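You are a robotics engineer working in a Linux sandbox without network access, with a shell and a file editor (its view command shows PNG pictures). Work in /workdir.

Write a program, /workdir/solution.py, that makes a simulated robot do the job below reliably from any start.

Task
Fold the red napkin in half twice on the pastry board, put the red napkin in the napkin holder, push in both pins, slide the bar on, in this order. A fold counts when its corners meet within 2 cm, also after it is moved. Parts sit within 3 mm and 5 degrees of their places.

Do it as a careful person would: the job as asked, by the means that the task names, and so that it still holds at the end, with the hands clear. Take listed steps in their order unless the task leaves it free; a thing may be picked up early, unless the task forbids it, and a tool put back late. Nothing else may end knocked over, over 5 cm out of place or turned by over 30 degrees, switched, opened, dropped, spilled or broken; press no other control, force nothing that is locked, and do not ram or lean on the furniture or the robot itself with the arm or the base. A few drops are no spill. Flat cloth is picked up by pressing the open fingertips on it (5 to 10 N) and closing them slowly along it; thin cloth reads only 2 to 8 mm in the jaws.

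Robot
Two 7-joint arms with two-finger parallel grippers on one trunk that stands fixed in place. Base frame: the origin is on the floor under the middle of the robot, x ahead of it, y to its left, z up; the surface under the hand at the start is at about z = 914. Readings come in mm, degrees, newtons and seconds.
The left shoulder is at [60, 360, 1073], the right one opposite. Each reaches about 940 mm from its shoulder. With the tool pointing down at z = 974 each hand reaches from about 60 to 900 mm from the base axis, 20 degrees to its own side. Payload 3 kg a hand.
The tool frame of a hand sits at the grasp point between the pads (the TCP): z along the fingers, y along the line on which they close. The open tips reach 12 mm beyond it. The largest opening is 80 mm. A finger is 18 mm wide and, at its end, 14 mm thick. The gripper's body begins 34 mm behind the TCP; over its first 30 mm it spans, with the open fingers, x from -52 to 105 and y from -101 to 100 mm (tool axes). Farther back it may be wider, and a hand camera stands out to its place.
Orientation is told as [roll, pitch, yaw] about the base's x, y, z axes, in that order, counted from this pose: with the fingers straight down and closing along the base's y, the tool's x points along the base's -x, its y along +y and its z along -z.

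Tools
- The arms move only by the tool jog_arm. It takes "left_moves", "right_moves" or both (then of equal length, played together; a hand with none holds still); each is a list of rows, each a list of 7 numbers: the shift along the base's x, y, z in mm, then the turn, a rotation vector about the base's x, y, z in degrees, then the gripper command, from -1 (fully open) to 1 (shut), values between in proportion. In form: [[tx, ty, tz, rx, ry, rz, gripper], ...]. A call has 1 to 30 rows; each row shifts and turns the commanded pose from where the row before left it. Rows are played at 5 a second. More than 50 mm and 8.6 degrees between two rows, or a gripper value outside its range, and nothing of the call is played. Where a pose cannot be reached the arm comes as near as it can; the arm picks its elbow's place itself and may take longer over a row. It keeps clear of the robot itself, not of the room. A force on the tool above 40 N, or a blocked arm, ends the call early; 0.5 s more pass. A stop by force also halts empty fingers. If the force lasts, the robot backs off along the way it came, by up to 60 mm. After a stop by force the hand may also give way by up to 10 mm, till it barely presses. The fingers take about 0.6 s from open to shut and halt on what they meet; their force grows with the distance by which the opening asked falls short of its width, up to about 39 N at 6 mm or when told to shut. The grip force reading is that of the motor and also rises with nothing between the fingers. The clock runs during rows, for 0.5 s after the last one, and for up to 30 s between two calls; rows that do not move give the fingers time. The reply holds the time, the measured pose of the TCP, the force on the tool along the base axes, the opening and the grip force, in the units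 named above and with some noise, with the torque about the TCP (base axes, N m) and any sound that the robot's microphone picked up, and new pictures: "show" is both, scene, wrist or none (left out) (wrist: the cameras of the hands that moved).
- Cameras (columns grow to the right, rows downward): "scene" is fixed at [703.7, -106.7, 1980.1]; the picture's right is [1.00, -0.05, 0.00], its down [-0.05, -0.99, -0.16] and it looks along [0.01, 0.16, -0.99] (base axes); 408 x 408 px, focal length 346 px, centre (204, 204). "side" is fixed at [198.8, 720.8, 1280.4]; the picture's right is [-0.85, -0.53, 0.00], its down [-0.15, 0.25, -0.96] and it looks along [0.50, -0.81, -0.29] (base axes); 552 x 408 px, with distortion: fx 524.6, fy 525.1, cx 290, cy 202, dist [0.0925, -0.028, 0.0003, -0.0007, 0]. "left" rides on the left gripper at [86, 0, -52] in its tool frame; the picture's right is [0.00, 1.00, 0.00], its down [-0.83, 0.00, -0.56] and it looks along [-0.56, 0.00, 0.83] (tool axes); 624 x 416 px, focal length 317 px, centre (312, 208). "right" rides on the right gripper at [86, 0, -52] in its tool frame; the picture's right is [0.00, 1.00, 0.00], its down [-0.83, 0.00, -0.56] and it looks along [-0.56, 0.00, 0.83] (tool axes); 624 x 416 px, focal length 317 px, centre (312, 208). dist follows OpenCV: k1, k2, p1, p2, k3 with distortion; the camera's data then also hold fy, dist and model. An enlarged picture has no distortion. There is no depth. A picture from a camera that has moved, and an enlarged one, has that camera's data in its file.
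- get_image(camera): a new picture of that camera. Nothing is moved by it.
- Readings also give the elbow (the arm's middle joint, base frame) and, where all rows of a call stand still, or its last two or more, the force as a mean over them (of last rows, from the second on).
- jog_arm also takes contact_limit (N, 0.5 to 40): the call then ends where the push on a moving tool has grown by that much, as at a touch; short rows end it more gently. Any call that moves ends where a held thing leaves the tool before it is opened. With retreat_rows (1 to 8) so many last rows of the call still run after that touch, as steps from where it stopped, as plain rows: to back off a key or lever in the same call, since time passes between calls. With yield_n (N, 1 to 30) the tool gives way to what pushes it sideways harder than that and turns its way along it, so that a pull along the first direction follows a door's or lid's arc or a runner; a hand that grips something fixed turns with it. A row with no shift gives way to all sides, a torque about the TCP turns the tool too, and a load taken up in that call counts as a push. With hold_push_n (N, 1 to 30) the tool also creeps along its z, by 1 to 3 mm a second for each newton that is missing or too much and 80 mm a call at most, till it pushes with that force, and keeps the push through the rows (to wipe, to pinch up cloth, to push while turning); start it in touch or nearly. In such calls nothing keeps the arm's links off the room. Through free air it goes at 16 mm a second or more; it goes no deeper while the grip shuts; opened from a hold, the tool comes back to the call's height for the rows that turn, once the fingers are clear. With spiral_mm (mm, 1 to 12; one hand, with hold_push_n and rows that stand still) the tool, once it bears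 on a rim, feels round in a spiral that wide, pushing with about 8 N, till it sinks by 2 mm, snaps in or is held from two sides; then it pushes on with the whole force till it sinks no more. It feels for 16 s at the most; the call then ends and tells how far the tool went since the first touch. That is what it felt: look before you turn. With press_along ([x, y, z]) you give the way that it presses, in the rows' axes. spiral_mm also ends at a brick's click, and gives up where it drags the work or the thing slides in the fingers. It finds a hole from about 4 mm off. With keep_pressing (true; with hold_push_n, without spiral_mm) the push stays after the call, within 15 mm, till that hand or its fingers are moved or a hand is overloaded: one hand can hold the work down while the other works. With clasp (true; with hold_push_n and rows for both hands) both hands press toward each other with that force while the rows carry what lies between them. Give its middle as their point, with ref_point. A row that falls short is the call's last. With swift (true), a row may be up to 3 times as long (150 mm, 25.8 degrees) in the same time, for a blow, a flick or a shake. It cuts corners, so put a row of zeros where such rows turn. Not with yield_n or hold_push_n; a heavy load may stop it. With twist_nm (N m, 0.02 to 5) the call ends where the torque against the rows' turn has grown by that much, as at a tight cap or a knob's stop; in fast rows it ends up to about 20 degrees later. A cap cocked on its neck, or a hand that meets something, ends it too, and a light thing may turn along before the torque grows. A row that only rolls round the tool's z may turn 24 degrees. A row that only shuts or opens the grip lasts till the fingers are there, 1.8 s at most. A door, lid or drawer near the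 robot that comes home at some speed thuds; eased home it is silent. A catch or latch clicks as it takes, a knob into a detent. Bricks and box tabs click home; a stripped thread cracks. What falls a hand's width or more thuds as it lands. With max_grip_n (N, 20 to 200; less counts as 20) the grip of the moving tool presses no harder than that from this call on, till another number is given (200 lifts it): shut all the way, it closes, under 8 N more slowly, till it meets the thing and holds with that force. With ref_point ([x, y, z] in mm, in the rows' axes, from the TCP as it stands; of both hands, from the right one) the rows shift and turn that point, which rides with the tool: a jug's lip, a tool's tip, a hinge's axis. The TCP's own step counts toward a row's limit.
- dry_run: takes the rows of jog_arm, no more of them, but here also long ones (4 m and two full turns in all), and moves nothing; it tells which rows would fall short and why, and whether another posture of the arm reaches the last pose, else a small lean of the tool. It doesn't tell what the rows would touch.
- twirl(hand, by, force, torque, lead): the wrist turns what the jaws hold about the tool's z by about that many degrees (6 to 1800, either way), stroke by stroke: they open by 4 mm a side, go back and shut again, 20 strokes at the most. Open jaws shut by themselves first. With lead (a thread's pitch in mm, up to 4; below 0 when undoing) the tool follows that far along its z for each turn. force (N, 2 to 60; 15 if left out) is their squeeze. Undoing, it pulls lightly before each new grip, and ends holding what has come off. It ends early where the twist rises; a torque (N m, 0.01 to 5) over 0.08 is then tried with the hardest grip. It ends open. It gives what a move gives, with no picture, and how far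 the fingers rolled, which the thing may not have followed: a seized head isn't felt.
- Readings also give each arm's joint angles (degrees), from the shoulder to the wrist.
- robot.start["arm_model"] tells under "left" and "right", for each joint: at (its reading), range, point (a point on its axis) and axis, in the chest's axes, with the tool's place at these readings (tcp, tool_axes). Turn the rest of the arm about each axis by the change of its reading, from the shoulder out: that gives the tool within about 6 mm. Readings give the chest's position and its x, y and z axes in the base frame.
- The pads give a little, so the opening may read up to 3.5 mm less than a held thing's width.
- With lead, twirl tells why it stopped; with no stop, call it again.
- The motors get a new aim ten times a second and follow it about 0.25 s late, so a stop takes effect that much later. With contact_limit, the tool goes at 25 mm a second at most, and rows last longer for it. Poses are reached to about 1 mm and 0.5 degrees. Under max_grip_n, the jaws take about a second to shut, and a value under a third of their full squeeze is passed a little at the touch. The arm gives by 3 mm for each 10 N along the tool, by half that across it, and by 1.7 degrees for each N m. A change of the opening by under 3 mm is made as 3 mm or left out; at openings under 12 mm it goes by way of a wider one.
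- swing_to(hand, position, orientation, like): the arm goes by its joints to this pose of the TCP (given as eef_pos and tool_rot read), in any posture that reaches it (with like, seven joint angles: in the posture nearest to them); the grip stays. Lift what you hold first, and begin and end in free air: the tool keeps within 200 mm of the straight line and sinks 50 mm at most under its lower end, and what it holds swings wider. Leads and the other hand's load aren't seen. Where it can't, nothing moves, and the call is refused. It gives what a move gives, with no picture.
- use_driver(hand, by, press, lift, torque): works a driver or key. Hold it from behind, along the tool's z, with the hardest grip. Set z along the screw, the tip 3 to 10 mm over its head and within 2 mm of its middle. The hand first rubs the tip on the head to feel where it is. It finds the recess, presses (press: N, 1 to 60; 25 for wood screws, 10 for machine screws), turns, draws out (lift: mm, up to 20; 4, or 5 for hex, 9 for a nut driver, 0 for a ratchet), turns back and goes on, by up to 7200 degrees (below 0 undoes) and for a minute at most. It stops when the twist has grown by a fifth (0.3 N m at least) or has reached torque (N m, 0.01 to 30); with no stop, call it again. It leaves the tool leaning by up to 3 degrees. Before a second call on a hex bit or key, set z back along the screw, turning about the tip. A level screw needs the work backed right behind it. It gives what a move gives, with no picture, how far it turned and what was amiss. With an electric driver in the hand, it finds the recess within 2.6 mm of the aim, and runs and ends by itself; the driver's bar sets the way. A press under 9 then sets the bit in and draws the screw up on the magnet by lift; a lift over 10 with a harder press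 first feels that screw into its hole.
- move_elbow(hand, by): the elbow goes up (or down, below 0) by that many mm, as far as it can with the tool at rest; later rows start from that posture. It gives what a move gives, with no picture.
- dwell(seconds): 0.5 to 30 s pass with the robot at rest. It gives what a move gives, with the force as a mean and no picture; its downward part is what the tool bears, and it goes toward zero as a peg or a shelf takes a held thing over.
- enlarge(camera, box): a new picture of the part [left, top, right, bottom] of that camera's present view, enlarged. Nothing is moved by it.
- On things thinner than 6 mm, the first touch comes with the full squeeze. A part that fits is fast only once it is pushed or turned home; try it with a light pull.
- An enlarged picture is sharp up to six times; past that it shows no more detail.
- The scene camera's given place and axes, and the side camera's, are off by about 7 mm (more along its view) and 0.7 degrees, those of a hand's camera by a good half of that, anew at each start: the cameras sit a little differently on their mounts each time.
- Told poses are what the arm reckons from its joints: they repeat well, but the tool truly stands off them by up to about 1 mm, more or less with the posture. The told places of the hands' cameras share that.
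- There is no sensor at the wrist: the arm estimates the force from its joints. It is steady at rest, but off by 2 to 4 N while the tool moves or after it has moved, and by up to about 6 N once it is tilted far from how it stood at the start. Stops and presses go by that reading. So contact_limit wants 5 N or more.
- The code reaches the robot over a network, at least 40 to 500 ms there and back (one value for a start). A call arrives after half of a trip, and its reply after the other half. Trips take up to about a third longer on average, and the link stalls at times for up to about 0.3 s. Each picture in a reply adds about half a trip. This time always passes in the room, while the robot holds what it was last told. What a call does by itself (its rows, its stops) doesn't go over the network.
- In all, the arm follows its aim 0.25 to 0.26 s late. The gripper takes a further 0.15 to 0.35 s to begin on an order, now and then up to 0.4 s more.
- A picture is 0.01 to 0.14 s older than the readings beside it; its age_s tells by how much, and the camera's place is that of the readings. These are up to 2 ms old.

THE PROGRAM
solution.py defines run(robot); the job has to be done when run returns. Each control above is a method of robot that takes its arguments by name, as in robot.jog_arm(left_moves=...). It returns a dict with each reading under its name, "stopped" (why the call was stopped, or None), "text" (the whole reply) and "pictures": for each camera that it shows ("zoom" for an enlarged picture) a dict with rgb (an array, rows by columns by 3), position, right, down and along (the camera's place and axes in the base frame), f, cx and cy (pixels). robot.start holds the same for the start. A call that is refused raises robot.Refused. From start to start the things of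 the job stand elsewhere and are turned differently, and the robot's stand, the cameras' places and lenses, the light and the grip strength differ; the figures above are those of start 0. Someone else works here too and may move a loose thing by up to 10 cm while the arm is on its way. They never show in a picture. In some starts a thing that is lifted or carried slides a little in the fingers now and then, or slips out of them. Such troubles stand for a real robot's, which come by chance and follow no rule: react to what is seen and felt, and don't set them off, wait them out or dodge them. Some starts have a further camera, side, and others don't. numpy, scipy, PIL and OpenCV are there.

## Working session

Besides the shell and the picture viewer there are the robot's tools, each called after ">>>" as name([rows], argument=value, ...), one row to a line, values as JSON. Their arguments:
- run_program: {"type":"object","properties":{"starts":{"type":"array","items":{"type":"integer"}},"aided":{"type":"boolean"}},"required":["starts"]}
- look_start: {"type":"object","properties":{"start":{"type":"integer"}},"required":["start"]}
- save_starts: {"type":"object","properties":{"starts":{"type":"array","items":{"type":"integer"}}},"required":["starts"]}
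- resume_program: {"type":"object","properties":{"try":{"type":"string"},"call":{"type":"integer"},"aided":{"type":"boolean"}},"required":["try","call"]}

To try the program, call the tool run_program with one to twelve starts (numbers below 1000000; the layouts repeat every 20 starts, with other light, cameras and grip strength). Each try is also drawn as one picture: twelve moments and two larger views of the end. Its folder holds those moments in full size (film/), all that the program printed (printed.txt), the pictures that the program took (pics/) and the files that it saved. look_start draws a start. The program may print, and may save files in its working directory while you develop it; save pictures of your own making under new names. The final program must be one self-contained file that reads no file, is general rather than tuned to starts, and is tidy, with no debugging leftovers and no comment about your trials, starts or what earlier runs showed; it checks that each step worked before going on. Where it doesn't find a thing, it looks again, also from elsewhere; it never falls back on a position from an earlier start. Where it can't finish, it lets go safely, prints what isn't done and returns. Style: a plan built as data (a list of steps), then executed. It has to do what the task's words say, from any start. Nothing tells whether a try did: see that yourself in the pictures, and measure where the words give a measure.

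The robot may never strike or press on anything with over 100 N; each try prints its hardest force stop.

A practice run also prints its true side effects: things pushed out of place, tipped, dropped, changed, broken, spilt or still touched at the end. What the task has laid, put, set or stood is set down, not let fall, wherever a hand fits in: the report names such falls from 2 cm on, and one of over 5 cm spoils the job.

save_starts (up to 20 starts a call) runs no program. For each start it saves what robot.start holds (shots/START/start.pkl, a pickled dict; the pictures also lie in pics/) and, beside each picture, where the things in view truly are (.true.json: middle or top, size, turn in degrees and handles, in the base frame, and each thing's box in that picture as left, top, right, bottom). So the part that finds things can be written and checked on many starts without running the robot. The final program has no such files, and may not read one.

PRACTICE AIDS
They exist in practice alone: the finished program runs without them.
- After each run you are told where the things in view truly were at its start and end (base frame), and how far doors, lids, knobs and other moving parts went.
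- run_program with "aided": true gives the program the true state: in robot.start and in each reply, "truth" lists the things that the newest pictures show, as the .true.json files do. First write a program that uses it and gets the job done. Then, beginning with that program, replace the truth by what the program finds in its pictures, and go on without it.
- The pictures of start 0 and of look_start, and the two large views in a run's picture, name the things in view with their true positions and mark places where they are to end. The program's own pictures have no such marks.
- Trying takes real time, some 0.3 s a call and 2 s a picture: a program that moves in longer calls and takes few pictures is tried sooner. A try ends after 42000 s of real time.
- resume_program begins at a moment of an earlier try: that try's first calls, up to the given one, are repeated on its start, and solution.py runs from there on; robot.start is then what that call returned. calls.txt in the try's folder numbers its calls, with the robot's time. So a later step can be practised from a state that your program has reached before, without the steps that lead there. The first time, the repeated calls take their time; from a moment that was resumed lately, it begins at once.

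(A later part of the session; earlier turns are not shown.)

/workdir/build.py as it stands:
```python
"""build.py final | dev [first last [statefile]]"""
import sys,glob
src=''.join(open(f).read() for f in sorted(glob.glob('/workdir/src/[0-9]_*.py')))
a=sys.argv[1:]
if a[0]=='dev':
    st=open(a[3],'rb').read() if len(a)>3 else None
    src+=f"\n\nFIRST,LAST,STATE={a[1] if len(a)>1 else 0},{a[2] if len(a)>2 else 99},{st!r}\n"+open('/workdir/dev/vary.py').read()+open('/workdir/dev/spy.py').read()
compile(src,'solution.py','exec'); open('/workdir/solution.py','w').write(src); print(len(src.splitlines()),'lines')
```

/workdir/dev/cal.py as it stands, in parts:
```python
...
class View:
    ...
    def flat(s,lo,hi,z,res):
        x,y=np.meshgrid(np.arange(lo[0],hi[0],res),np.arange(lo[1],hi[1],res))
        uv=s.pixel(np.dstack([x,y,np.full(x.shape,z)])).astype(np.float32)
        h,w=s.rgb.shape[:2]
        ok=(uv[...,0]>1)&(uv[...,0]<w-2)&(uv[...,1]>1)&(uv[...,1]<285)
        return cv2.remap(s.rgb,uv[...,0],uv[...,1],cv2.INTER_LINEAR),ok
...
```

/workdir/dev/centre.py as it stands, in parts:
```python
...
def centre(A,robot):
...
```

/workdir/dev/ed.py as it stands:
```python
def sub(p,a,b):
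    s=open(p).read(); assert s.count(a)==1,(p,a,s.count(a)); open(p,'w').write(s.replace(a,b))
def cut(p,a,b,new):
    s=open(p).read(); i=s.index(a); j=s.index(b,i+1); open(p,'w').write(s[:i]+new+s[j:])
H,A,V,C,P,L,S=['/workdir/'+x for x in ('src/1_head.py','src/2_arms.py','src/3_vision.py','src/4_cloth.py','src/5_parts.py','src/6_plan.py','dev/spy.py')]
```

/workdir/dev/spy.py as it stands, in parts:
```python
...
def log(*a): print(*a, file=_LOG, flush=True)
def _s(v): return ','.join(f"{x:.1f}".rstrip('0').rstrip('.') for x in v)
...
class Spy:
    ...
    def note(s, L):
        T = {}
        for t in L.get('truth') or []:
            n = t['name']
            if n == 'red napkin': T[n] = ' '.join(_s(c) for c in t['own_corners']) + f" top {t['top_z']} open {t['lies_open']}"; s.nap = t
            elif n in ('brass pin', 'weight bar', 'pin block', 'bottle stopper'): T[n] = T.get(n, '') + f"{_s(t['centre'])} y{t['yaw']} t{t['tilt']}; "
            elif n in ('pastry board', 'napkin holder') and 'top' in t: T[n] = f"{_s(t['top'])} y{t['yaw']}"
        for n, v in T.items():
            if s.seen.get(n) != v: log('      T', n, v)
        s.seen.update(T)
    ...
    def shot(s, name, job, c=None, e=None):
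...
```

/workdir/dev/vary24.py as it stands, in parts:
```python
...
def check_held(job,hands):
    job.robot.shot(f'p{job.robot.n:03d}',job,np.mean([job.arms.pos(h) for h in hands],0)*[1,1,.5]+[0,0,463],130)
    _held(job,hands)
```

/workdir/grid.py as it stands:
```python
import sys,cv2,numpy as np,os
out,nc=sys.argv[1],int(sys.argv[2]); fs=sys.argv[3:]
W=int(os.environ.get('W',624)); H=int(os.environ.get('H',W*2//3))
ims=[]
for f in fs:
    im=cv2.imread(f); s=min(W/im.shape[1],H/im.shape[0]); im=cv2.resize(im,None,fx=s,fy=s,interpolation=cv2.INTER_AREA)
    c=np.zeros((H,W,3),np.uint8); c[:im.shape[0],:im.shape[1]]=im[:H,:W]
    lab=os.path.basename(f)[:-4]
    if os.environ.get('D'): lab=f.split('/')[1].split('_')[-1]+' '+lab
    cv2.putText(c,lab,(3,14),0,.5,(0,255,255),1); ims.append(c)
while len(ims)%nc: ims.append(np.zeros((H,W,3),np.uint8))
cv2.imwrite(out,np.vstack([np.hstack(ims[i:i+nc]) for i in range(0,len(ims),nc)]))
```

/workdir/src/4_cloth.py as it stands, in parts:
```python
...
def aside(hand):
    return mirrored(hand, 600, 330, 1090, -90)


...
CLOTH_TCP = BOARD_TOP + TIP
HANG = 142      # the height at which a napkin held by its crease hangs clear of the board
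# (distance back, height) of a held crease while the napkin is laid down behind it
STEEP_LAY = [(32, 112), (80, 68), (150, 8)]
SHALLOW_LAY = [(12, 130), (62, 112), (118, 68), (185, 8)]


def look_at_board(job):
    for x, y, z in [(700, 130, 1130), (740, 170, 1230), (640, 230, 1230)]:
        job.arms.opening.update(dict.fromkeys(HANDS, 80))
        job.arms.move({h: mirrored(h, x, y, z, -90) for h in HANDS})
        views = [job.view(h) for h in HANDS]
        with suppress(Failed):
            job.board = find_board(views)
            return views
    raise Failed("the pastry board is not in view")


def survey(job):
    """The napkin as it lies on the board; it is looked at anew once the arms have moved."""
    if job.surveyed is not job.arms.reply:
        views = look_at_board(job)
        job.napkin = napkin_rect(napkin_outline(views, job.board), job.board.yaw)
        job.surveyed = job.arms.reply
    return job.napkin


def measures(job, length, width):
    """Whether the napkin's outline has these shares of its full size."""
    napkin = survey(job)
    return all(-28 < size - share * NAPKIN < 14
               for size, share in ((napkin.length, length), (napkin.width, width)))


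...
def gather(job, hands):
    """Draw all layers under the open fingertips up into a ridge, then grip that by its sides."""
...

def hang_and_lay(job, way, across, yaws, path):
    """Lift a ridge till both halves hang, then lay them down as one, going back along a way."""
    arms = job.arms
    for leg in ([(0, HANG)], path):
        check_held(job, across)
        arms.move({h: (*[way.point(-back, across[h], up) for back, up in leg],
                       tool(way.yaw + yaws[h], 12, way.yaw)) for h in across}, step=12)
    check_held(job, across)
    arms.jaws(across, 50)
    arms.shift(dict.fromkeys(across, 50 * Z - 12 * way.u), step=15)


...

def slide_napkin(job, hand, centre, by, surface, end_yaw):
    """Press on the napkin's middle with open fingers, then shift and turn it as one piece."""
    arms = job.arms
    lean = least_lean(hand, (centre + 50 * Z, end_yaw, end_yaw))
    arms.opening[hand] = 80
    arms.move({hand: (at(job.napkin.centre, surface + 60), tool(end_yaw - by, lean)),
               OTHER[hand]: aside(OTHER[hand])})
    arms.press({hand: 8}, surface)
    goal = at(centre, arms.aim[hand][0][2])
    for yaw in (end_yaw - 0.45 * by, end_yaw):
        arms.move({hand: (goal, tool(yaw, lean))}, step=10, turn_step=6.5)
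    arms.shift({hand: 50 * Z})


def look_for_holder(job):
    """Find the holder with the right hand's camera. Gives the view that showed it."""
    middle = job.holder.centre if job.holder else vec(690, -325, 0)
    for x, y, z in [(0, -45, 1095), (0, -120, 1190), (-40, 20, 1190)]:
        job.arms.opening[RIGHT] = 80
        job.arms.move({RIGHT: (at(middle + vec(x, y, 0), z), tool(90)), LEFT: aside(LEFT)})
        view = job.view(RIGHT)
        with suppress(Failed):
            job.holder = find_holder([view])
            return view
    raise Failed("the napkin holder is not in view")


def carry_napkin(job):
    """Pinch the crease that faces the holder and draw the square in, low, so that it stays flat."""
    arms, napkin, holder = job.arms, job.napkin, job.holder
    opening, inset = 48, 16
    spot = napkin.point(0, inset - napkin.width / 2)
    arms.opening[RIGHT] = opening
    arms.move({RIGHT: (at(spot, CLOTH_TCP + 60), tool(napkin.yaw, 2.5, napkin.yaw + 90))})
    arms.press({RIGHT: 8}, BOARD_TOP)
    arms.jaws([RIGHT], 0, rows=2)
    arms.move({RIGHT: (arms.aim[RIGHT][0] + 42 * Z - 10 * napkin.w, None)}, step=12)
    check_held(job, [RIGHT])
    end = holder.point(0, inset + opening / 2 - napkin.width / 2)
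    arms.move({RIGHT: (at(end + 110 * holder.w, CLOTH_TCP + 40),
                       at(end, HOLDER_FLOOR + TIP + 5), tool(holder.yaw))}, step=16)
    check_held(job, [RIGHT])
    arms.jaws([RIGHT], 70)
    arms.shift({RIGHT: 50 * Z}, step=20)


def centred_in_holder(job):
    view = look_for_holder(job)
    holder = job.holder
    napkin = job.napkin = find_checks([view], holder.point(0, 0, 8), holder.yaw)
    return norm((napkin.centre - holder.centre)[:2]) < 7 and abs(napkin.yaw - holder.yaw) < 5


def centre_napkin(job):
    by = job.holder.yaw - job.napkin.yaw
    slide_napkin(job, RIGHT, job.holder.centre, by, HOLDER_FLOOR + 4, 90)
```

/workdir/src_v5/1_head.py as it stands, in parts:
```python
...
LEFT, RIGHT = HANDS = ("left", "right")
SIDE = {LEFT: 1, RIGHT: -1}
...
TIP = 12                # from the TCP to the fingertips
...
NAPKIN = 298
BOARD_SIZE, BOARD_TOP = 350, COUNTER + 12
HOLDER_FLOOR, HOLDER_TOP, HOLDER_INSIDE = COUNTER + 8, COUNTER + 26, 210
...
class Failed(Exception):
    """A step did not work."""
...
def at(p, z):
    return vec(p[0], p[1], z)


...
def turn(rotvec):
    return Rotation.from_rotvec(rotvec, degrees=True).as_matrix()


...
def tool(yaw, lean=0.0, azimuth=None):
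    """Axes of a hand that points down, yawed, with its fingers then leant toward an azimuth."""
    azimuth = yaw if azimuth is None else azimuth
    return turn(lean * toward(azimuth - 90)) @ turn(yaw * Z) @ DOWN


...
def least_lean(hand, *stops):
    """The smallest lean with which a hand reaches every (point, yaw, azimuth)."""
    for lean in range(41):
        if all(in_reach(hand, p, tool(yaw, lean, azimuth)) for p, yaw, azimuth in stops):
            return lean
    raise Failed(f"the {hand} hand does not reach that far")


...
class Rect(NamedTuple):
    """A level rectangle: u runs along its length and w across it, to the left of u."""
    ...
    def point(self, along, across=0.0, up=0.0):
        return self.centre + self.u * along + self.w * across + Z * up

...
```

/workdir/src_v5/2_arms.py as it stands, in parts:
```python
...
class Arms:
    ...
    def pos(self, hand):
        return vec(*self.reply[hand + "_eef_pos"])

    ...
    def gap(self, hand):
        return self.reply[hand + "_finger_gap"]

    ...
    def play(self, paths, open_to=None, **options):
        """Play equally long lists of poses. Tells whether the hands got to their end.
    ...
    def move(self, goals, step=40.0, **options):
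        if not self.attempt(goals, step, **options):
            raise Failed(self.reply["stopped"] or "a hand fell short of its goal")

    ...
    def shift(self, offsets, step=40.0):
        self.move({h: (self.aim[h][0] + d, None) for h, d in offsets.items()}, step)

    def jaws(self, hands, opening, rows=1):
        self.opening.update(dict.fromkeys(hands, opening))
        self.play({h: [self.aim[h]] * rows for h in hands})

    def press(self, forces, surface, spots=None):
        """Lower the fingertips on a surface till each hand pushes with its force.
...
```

```bash
cd /workdir && ls runs/033_start20/s_*; for s in 20 21 23 26 27 29 31 33 34 35 37 39; do ls runs/033_start$s/pics/000_side.png 2>/dev/null; done; D=1 W=260 python3 grid.py v/g.png 6 $(for s in 20 23 27 29; do ls runs/033_start$s/s_p*.png | tail -2; echo runs/033_start$s/s_{fold_again,c0,c1,carry_napkin}.png; done)
```

```text
runs/033_start20/s_carry_napkin.png
runs/033_start20/s_fold_again.png
runs/033_start20/s_fold_once.png
runs/033_start20/s_p036.png
runs/033_start20/s_p038.png
runs/033_start20/s_p040.png
runs/033_start20/pics/000_side.png
runs/033_start21/pics/000_side.png
runs/033_start23/pics/000_side.png
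runs/033_start26/pics/000_side.png
runs/033_start27/pics/000_side.png
runs/033_start29/pics/000_side.png
runs/033_start31/pics/000_side.png
runs/033_start33/pics/000_side.png
runs/033_start34/pics/000_side.png
runs/033_start35/pics/000_side.png
runs/033_start37/pics/000_side.png
runs/033_start39/pics/000_side.png[ WARN:0@0.043] global loadsave.cpp:275 findDecoder imread_('runs/033_start20/s_c0.png'): can't open/read file: check file path/integrity
Traceback (most recent call last):
  File "/workdir/grid.py", line 6, in <module>
    im=cv2.imread(f); s=min(W/im.shape[1],H/im.shape[0]); im=cv2.resize(im,None,fx=s,fy=s,interpolation=cv2.INTER_AREA)
                              ^^^^^^^^
AttributeError: 'NoneType' object has no attribute 'shape'
```

View /workdir/v/g.png

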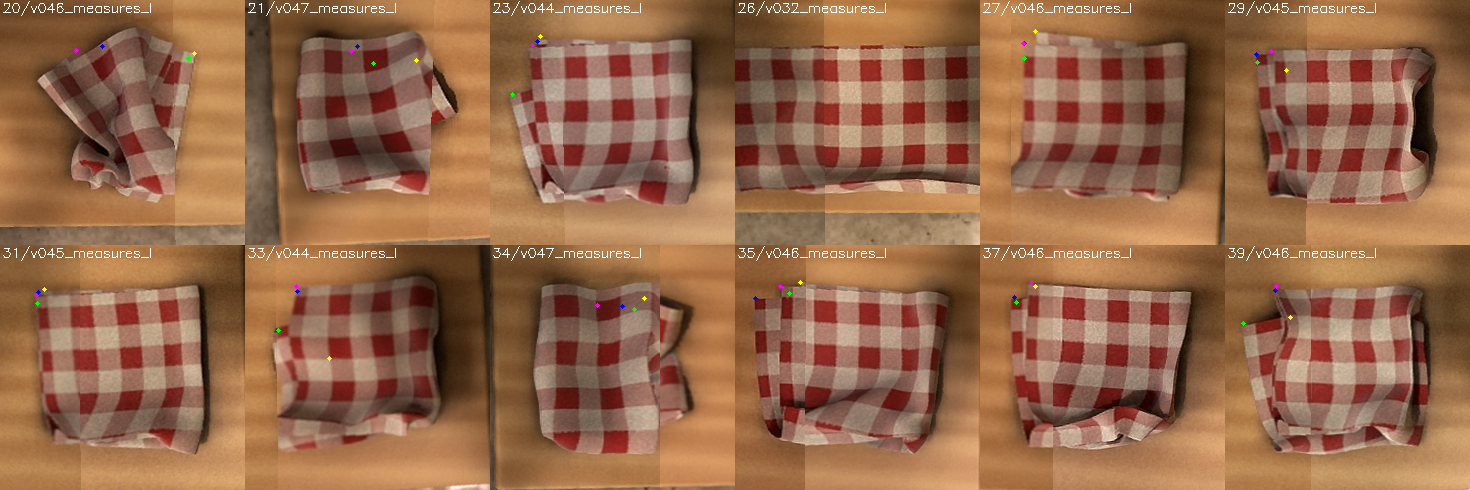

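```bash
cd /workdir && ls runs/033_start20/pics/*zoom.png; D=1 W=260 python3 grid.py v/g.png 6 $(for s in 20 21 23 26 27; do ls runs/033_start$s/pics/*zoom.png | tail -6; done) && echo ok
```

```text
runs/033_start20/pics/032_zoom.png
runs/033_start20/pics/046_zoom.png
runs/033_start20/pics/048_zoom.png
runs/033_start20/pics/051_zoom.png
runs/033_start20/pics/054_zoom.png
runs/033_start20/pics/077_zoom.png
ok
```

View /workdir/v/g.png

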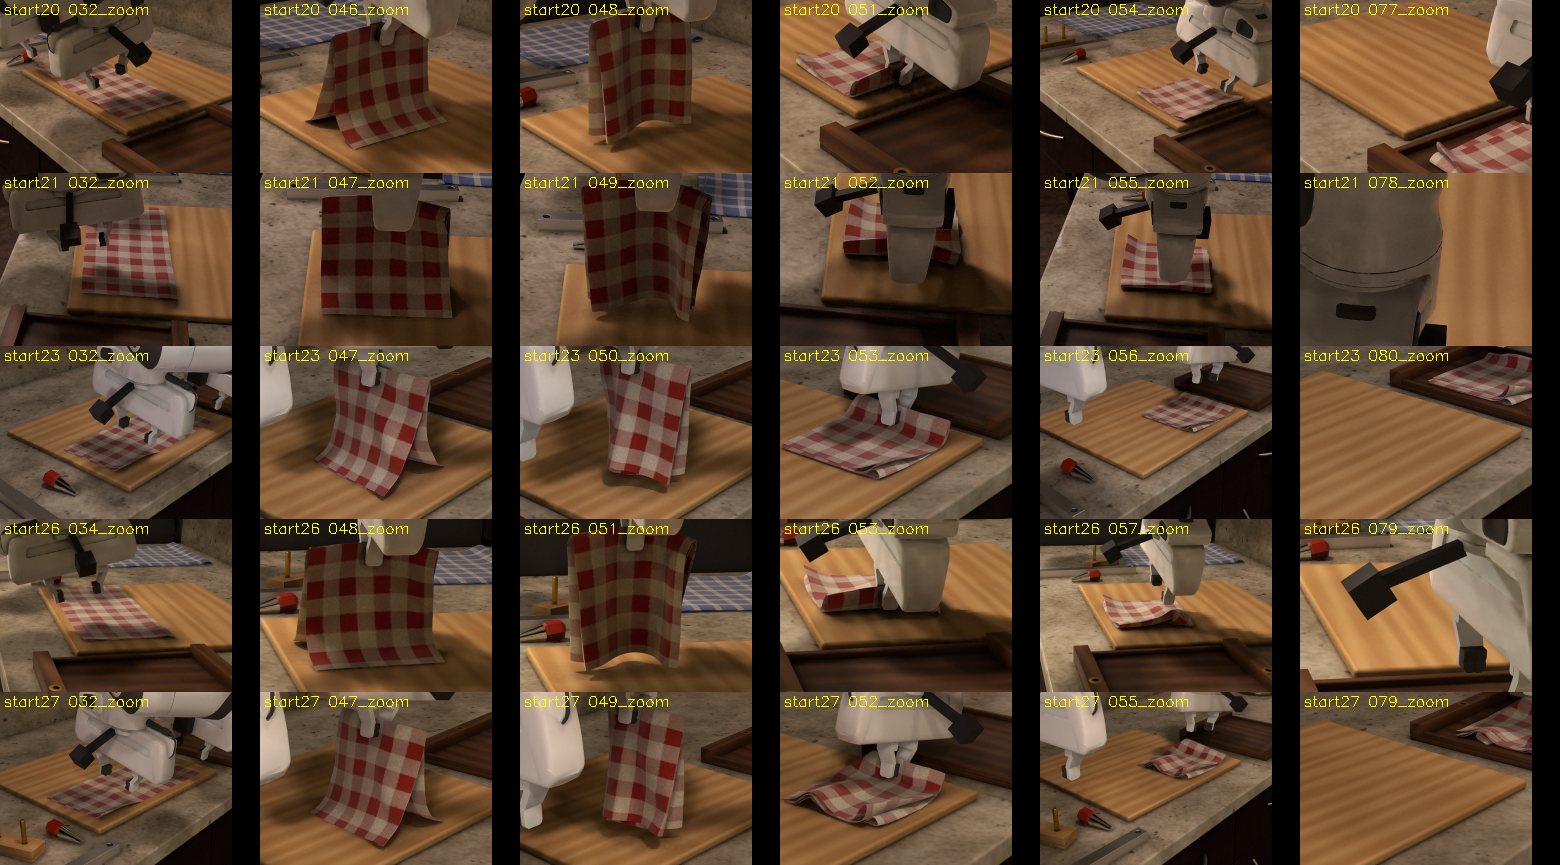

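```bash
cd /workdir && python3 - <<'E'
exec(open('dev/ed.py').read())
cut(C,'HANG = 142','def look_at_board','''HANG = 142      # the height at which a napkin held by its crease hangs clear of the board
# Legs (lean of the hand at the end, [(distance back, height), ...]) by which it is laid down.
FIRST_LAY = [(12, [(0, HANG)]), (12, [(32, 112), (80, 68), (150, 8)])]
SECOND_LAY = [(0, [(0, HANG), (5, 132), (75, 116)]), (12, [(135, 70), (200, 8)])]


''')
cut(C,'def hang_and_lay','def slide_napkin','''def hang_and_lay(job, way, grips, legs):
    """Lift a ridge till both halves hang, then lay them down as one, going back along a way.

    grips gives for each hand its place across the way and its axes.
    """
    arms = job.arms
    for lean, leg in legs:
        check_held(job, grips)
        arms.move({h: (*[way.point(-back, across, up) for back, up in leg],
                       turn(-lean * way.w) @ axes) for h, (across, axes) in grips.items()}, step=12)
    check_held(job, grips)
    arms.jaws(grips, 50)
    arms.shift(dict.fromkeys(grips, 50 * Z - 12 * way.u), step=15)


def fold_once(job):
    """Both hands lift the open napkin by the line across its middle."""
    if not measures(job, 1, 1):
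        raise Failed("the napkin does not lie open")
    arms, board, napkin, inset = job.arms, job.board, job.napkin, 45
    arms.opening.update(dict.fromkeys(HANDS, 40))
    arms.move({h: (napkin.point(0, (napkin.width / 2 - inset) * SIDE[h], 55),
                   tool(napkin.yaw - 90 * SIDE[h])) for h in HANDS})
    arms.press(dict.fromkeys(HANDS, 7), BOARD_TOP + 1)
    arms.jaws(HANDS, 0, rows=2)
    arms.shift(dict.fromkeys(HANDS, 20 * Z), step=10)
    way = Rect(at(board.point(max(5, 770 - board.centre[0]), 8), CLOTH_TCP), board.yaw)
    grips = {h: ((NAPKIN / 2 - inset - 2) * SIDE[h], tool(way.yaw - 90 * SIDE[h])) for h in HANDS}
    hang_and_lay(job, way, grips, FIRST_LAY)


def fold_again(job):
    """The right hand lifts the strip by its middle and lays the new crease toward the holder."""
    if not measures(job, 0.5, 1):
        raise Failed("the napkin does not lie folded in half")
    arms, board, napkin = job.arms, job.board, job.napkin
    way = Rect(at(board.point(-80, 65), CLOTH_TCP), board.yaw + 90)
    lean = least_lean(RIGHT, (way.point(0, 0, HANG), board.yaw, board.yaw))
    axes = tool(napkin.yaw, lean)
    arms.move({RIGHT: (napkin.point(0, 0, 45) - TIP * axes[:, 2], axes), LEFT: aside(LEFT)})
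    gather(job, [RIGHT])
    arms.shift({RIGHT: 110 * Z}, step=12)
    hang_and_lay(job, way, {RIGHT: (0, tool(board.yaw, lean))}, SECOND_LAY)


''')
cut(C,'def carry_napkin','def centred_in_holder','''def carry_napkin(job):
    """Pinch the crease that faces the holder and draw the square in, low, so that it stays flat."""
    arms, napkin, holder = job.arms, job.napkin, job.holder
    opening, inset, roll, follow = [(60, 25, 2.5, 20), (80, 50, 0, 0), (60, 25, 2.5, 0)][CV]
    spot = napkin.point(0, inset - napkin.width / 2)
    arms.opening[RIGHT] = opening
    arms.move({RIGHT: (at(spot, CLOTH_TCP + 60), tool(napkin.yaw, roll, napkin.yaw + 90))})
    if CV == 1:
        gather(job, [RIGHT])
    else:
        touch = arms.press({RIGHT: 8}, BOARD_TOP)[RIGHT]
        spot = arms.aim[RIGHT][0]
        arms.play({RIGHT: [(spot + k * follow * napkin.w, tool(napkin.yaw, roll + 2 * k, napkin.yaw + 90))
                           for k in np.linspace(0, 1, 13)[1:]]}, open_to=20)
        arms.move({RIGHT: (at(arms.aim[RIGHT][0], touch + 6), None)}, step=6)
        arms.jaws([RIGHT], 0)
    check_held(job, [RIGHT])
    arms.move({RIGHT: (at(arms.aim[RIGHT][0] - 25 * napkin.w, CLOTH_TCP + 40), None)}, step=12)
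    check_held(job, [RIGHT])
    end = holder.point(0, 45 - napkin.width / 2)
    arms.move({RIGHT: (at(end + 110 * holder.w, CLOTH_TCP + 40), at(end + 30 * holder.w, CLOTH_TCP + 25),
                       at(end, HOLDER_FLOOR + TIP + 7), tool(holder.yaw))}, step=16)
    check_held(job, [RIGHT])
    if CV == 1:
        arms.shift({RIGHT: -5 * Z}, step=3)
    arms.jaws([RIGHT], 70)
    arms.shift({RIGHT: 50 * Z}, step=20)
    job.napkin = napkin._replace(centre=holder.centre)


''')
E
cat > dev/vary.py <<'E'
SHOTS=['fold_once','fold_again','carry_napkin','centre_napkin']
PROBE=[]
TRACE=['find_board','napkin_rect','find_holder','find_checks']
def VARY(key):
    global CV
    k=[0,1,3,6,7,9,11,13,14,15,17,19].index(key); CV=k%3
    SECOND_LAY[0]=([0,-6][k%2],SECOND_LAY[0][1])
    log('VARY',CV,SECOND_LAY[0][0])
_held=check_held
def check_held(job,hands):
    if job.robot.tag!='fold_once':
        p=job.arms.pos(RIGHT); job.robot.shot(f'p{job.robot.n:03d}',job,at(p,(p[2]+930)/2),100)
        O=np.array(job.robot.nap['own_corners']); log('HELD',job.robot.tag[0],job.arms.gap(RIGHT),'03',_s(O[0]-O[3]),'12',_s(O[1]-O[2]),'32',_s(O[3]-O[2]))
    _held(job,hands)
E
python3 build.py dev 0 4
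```

```text
1347 lines
```

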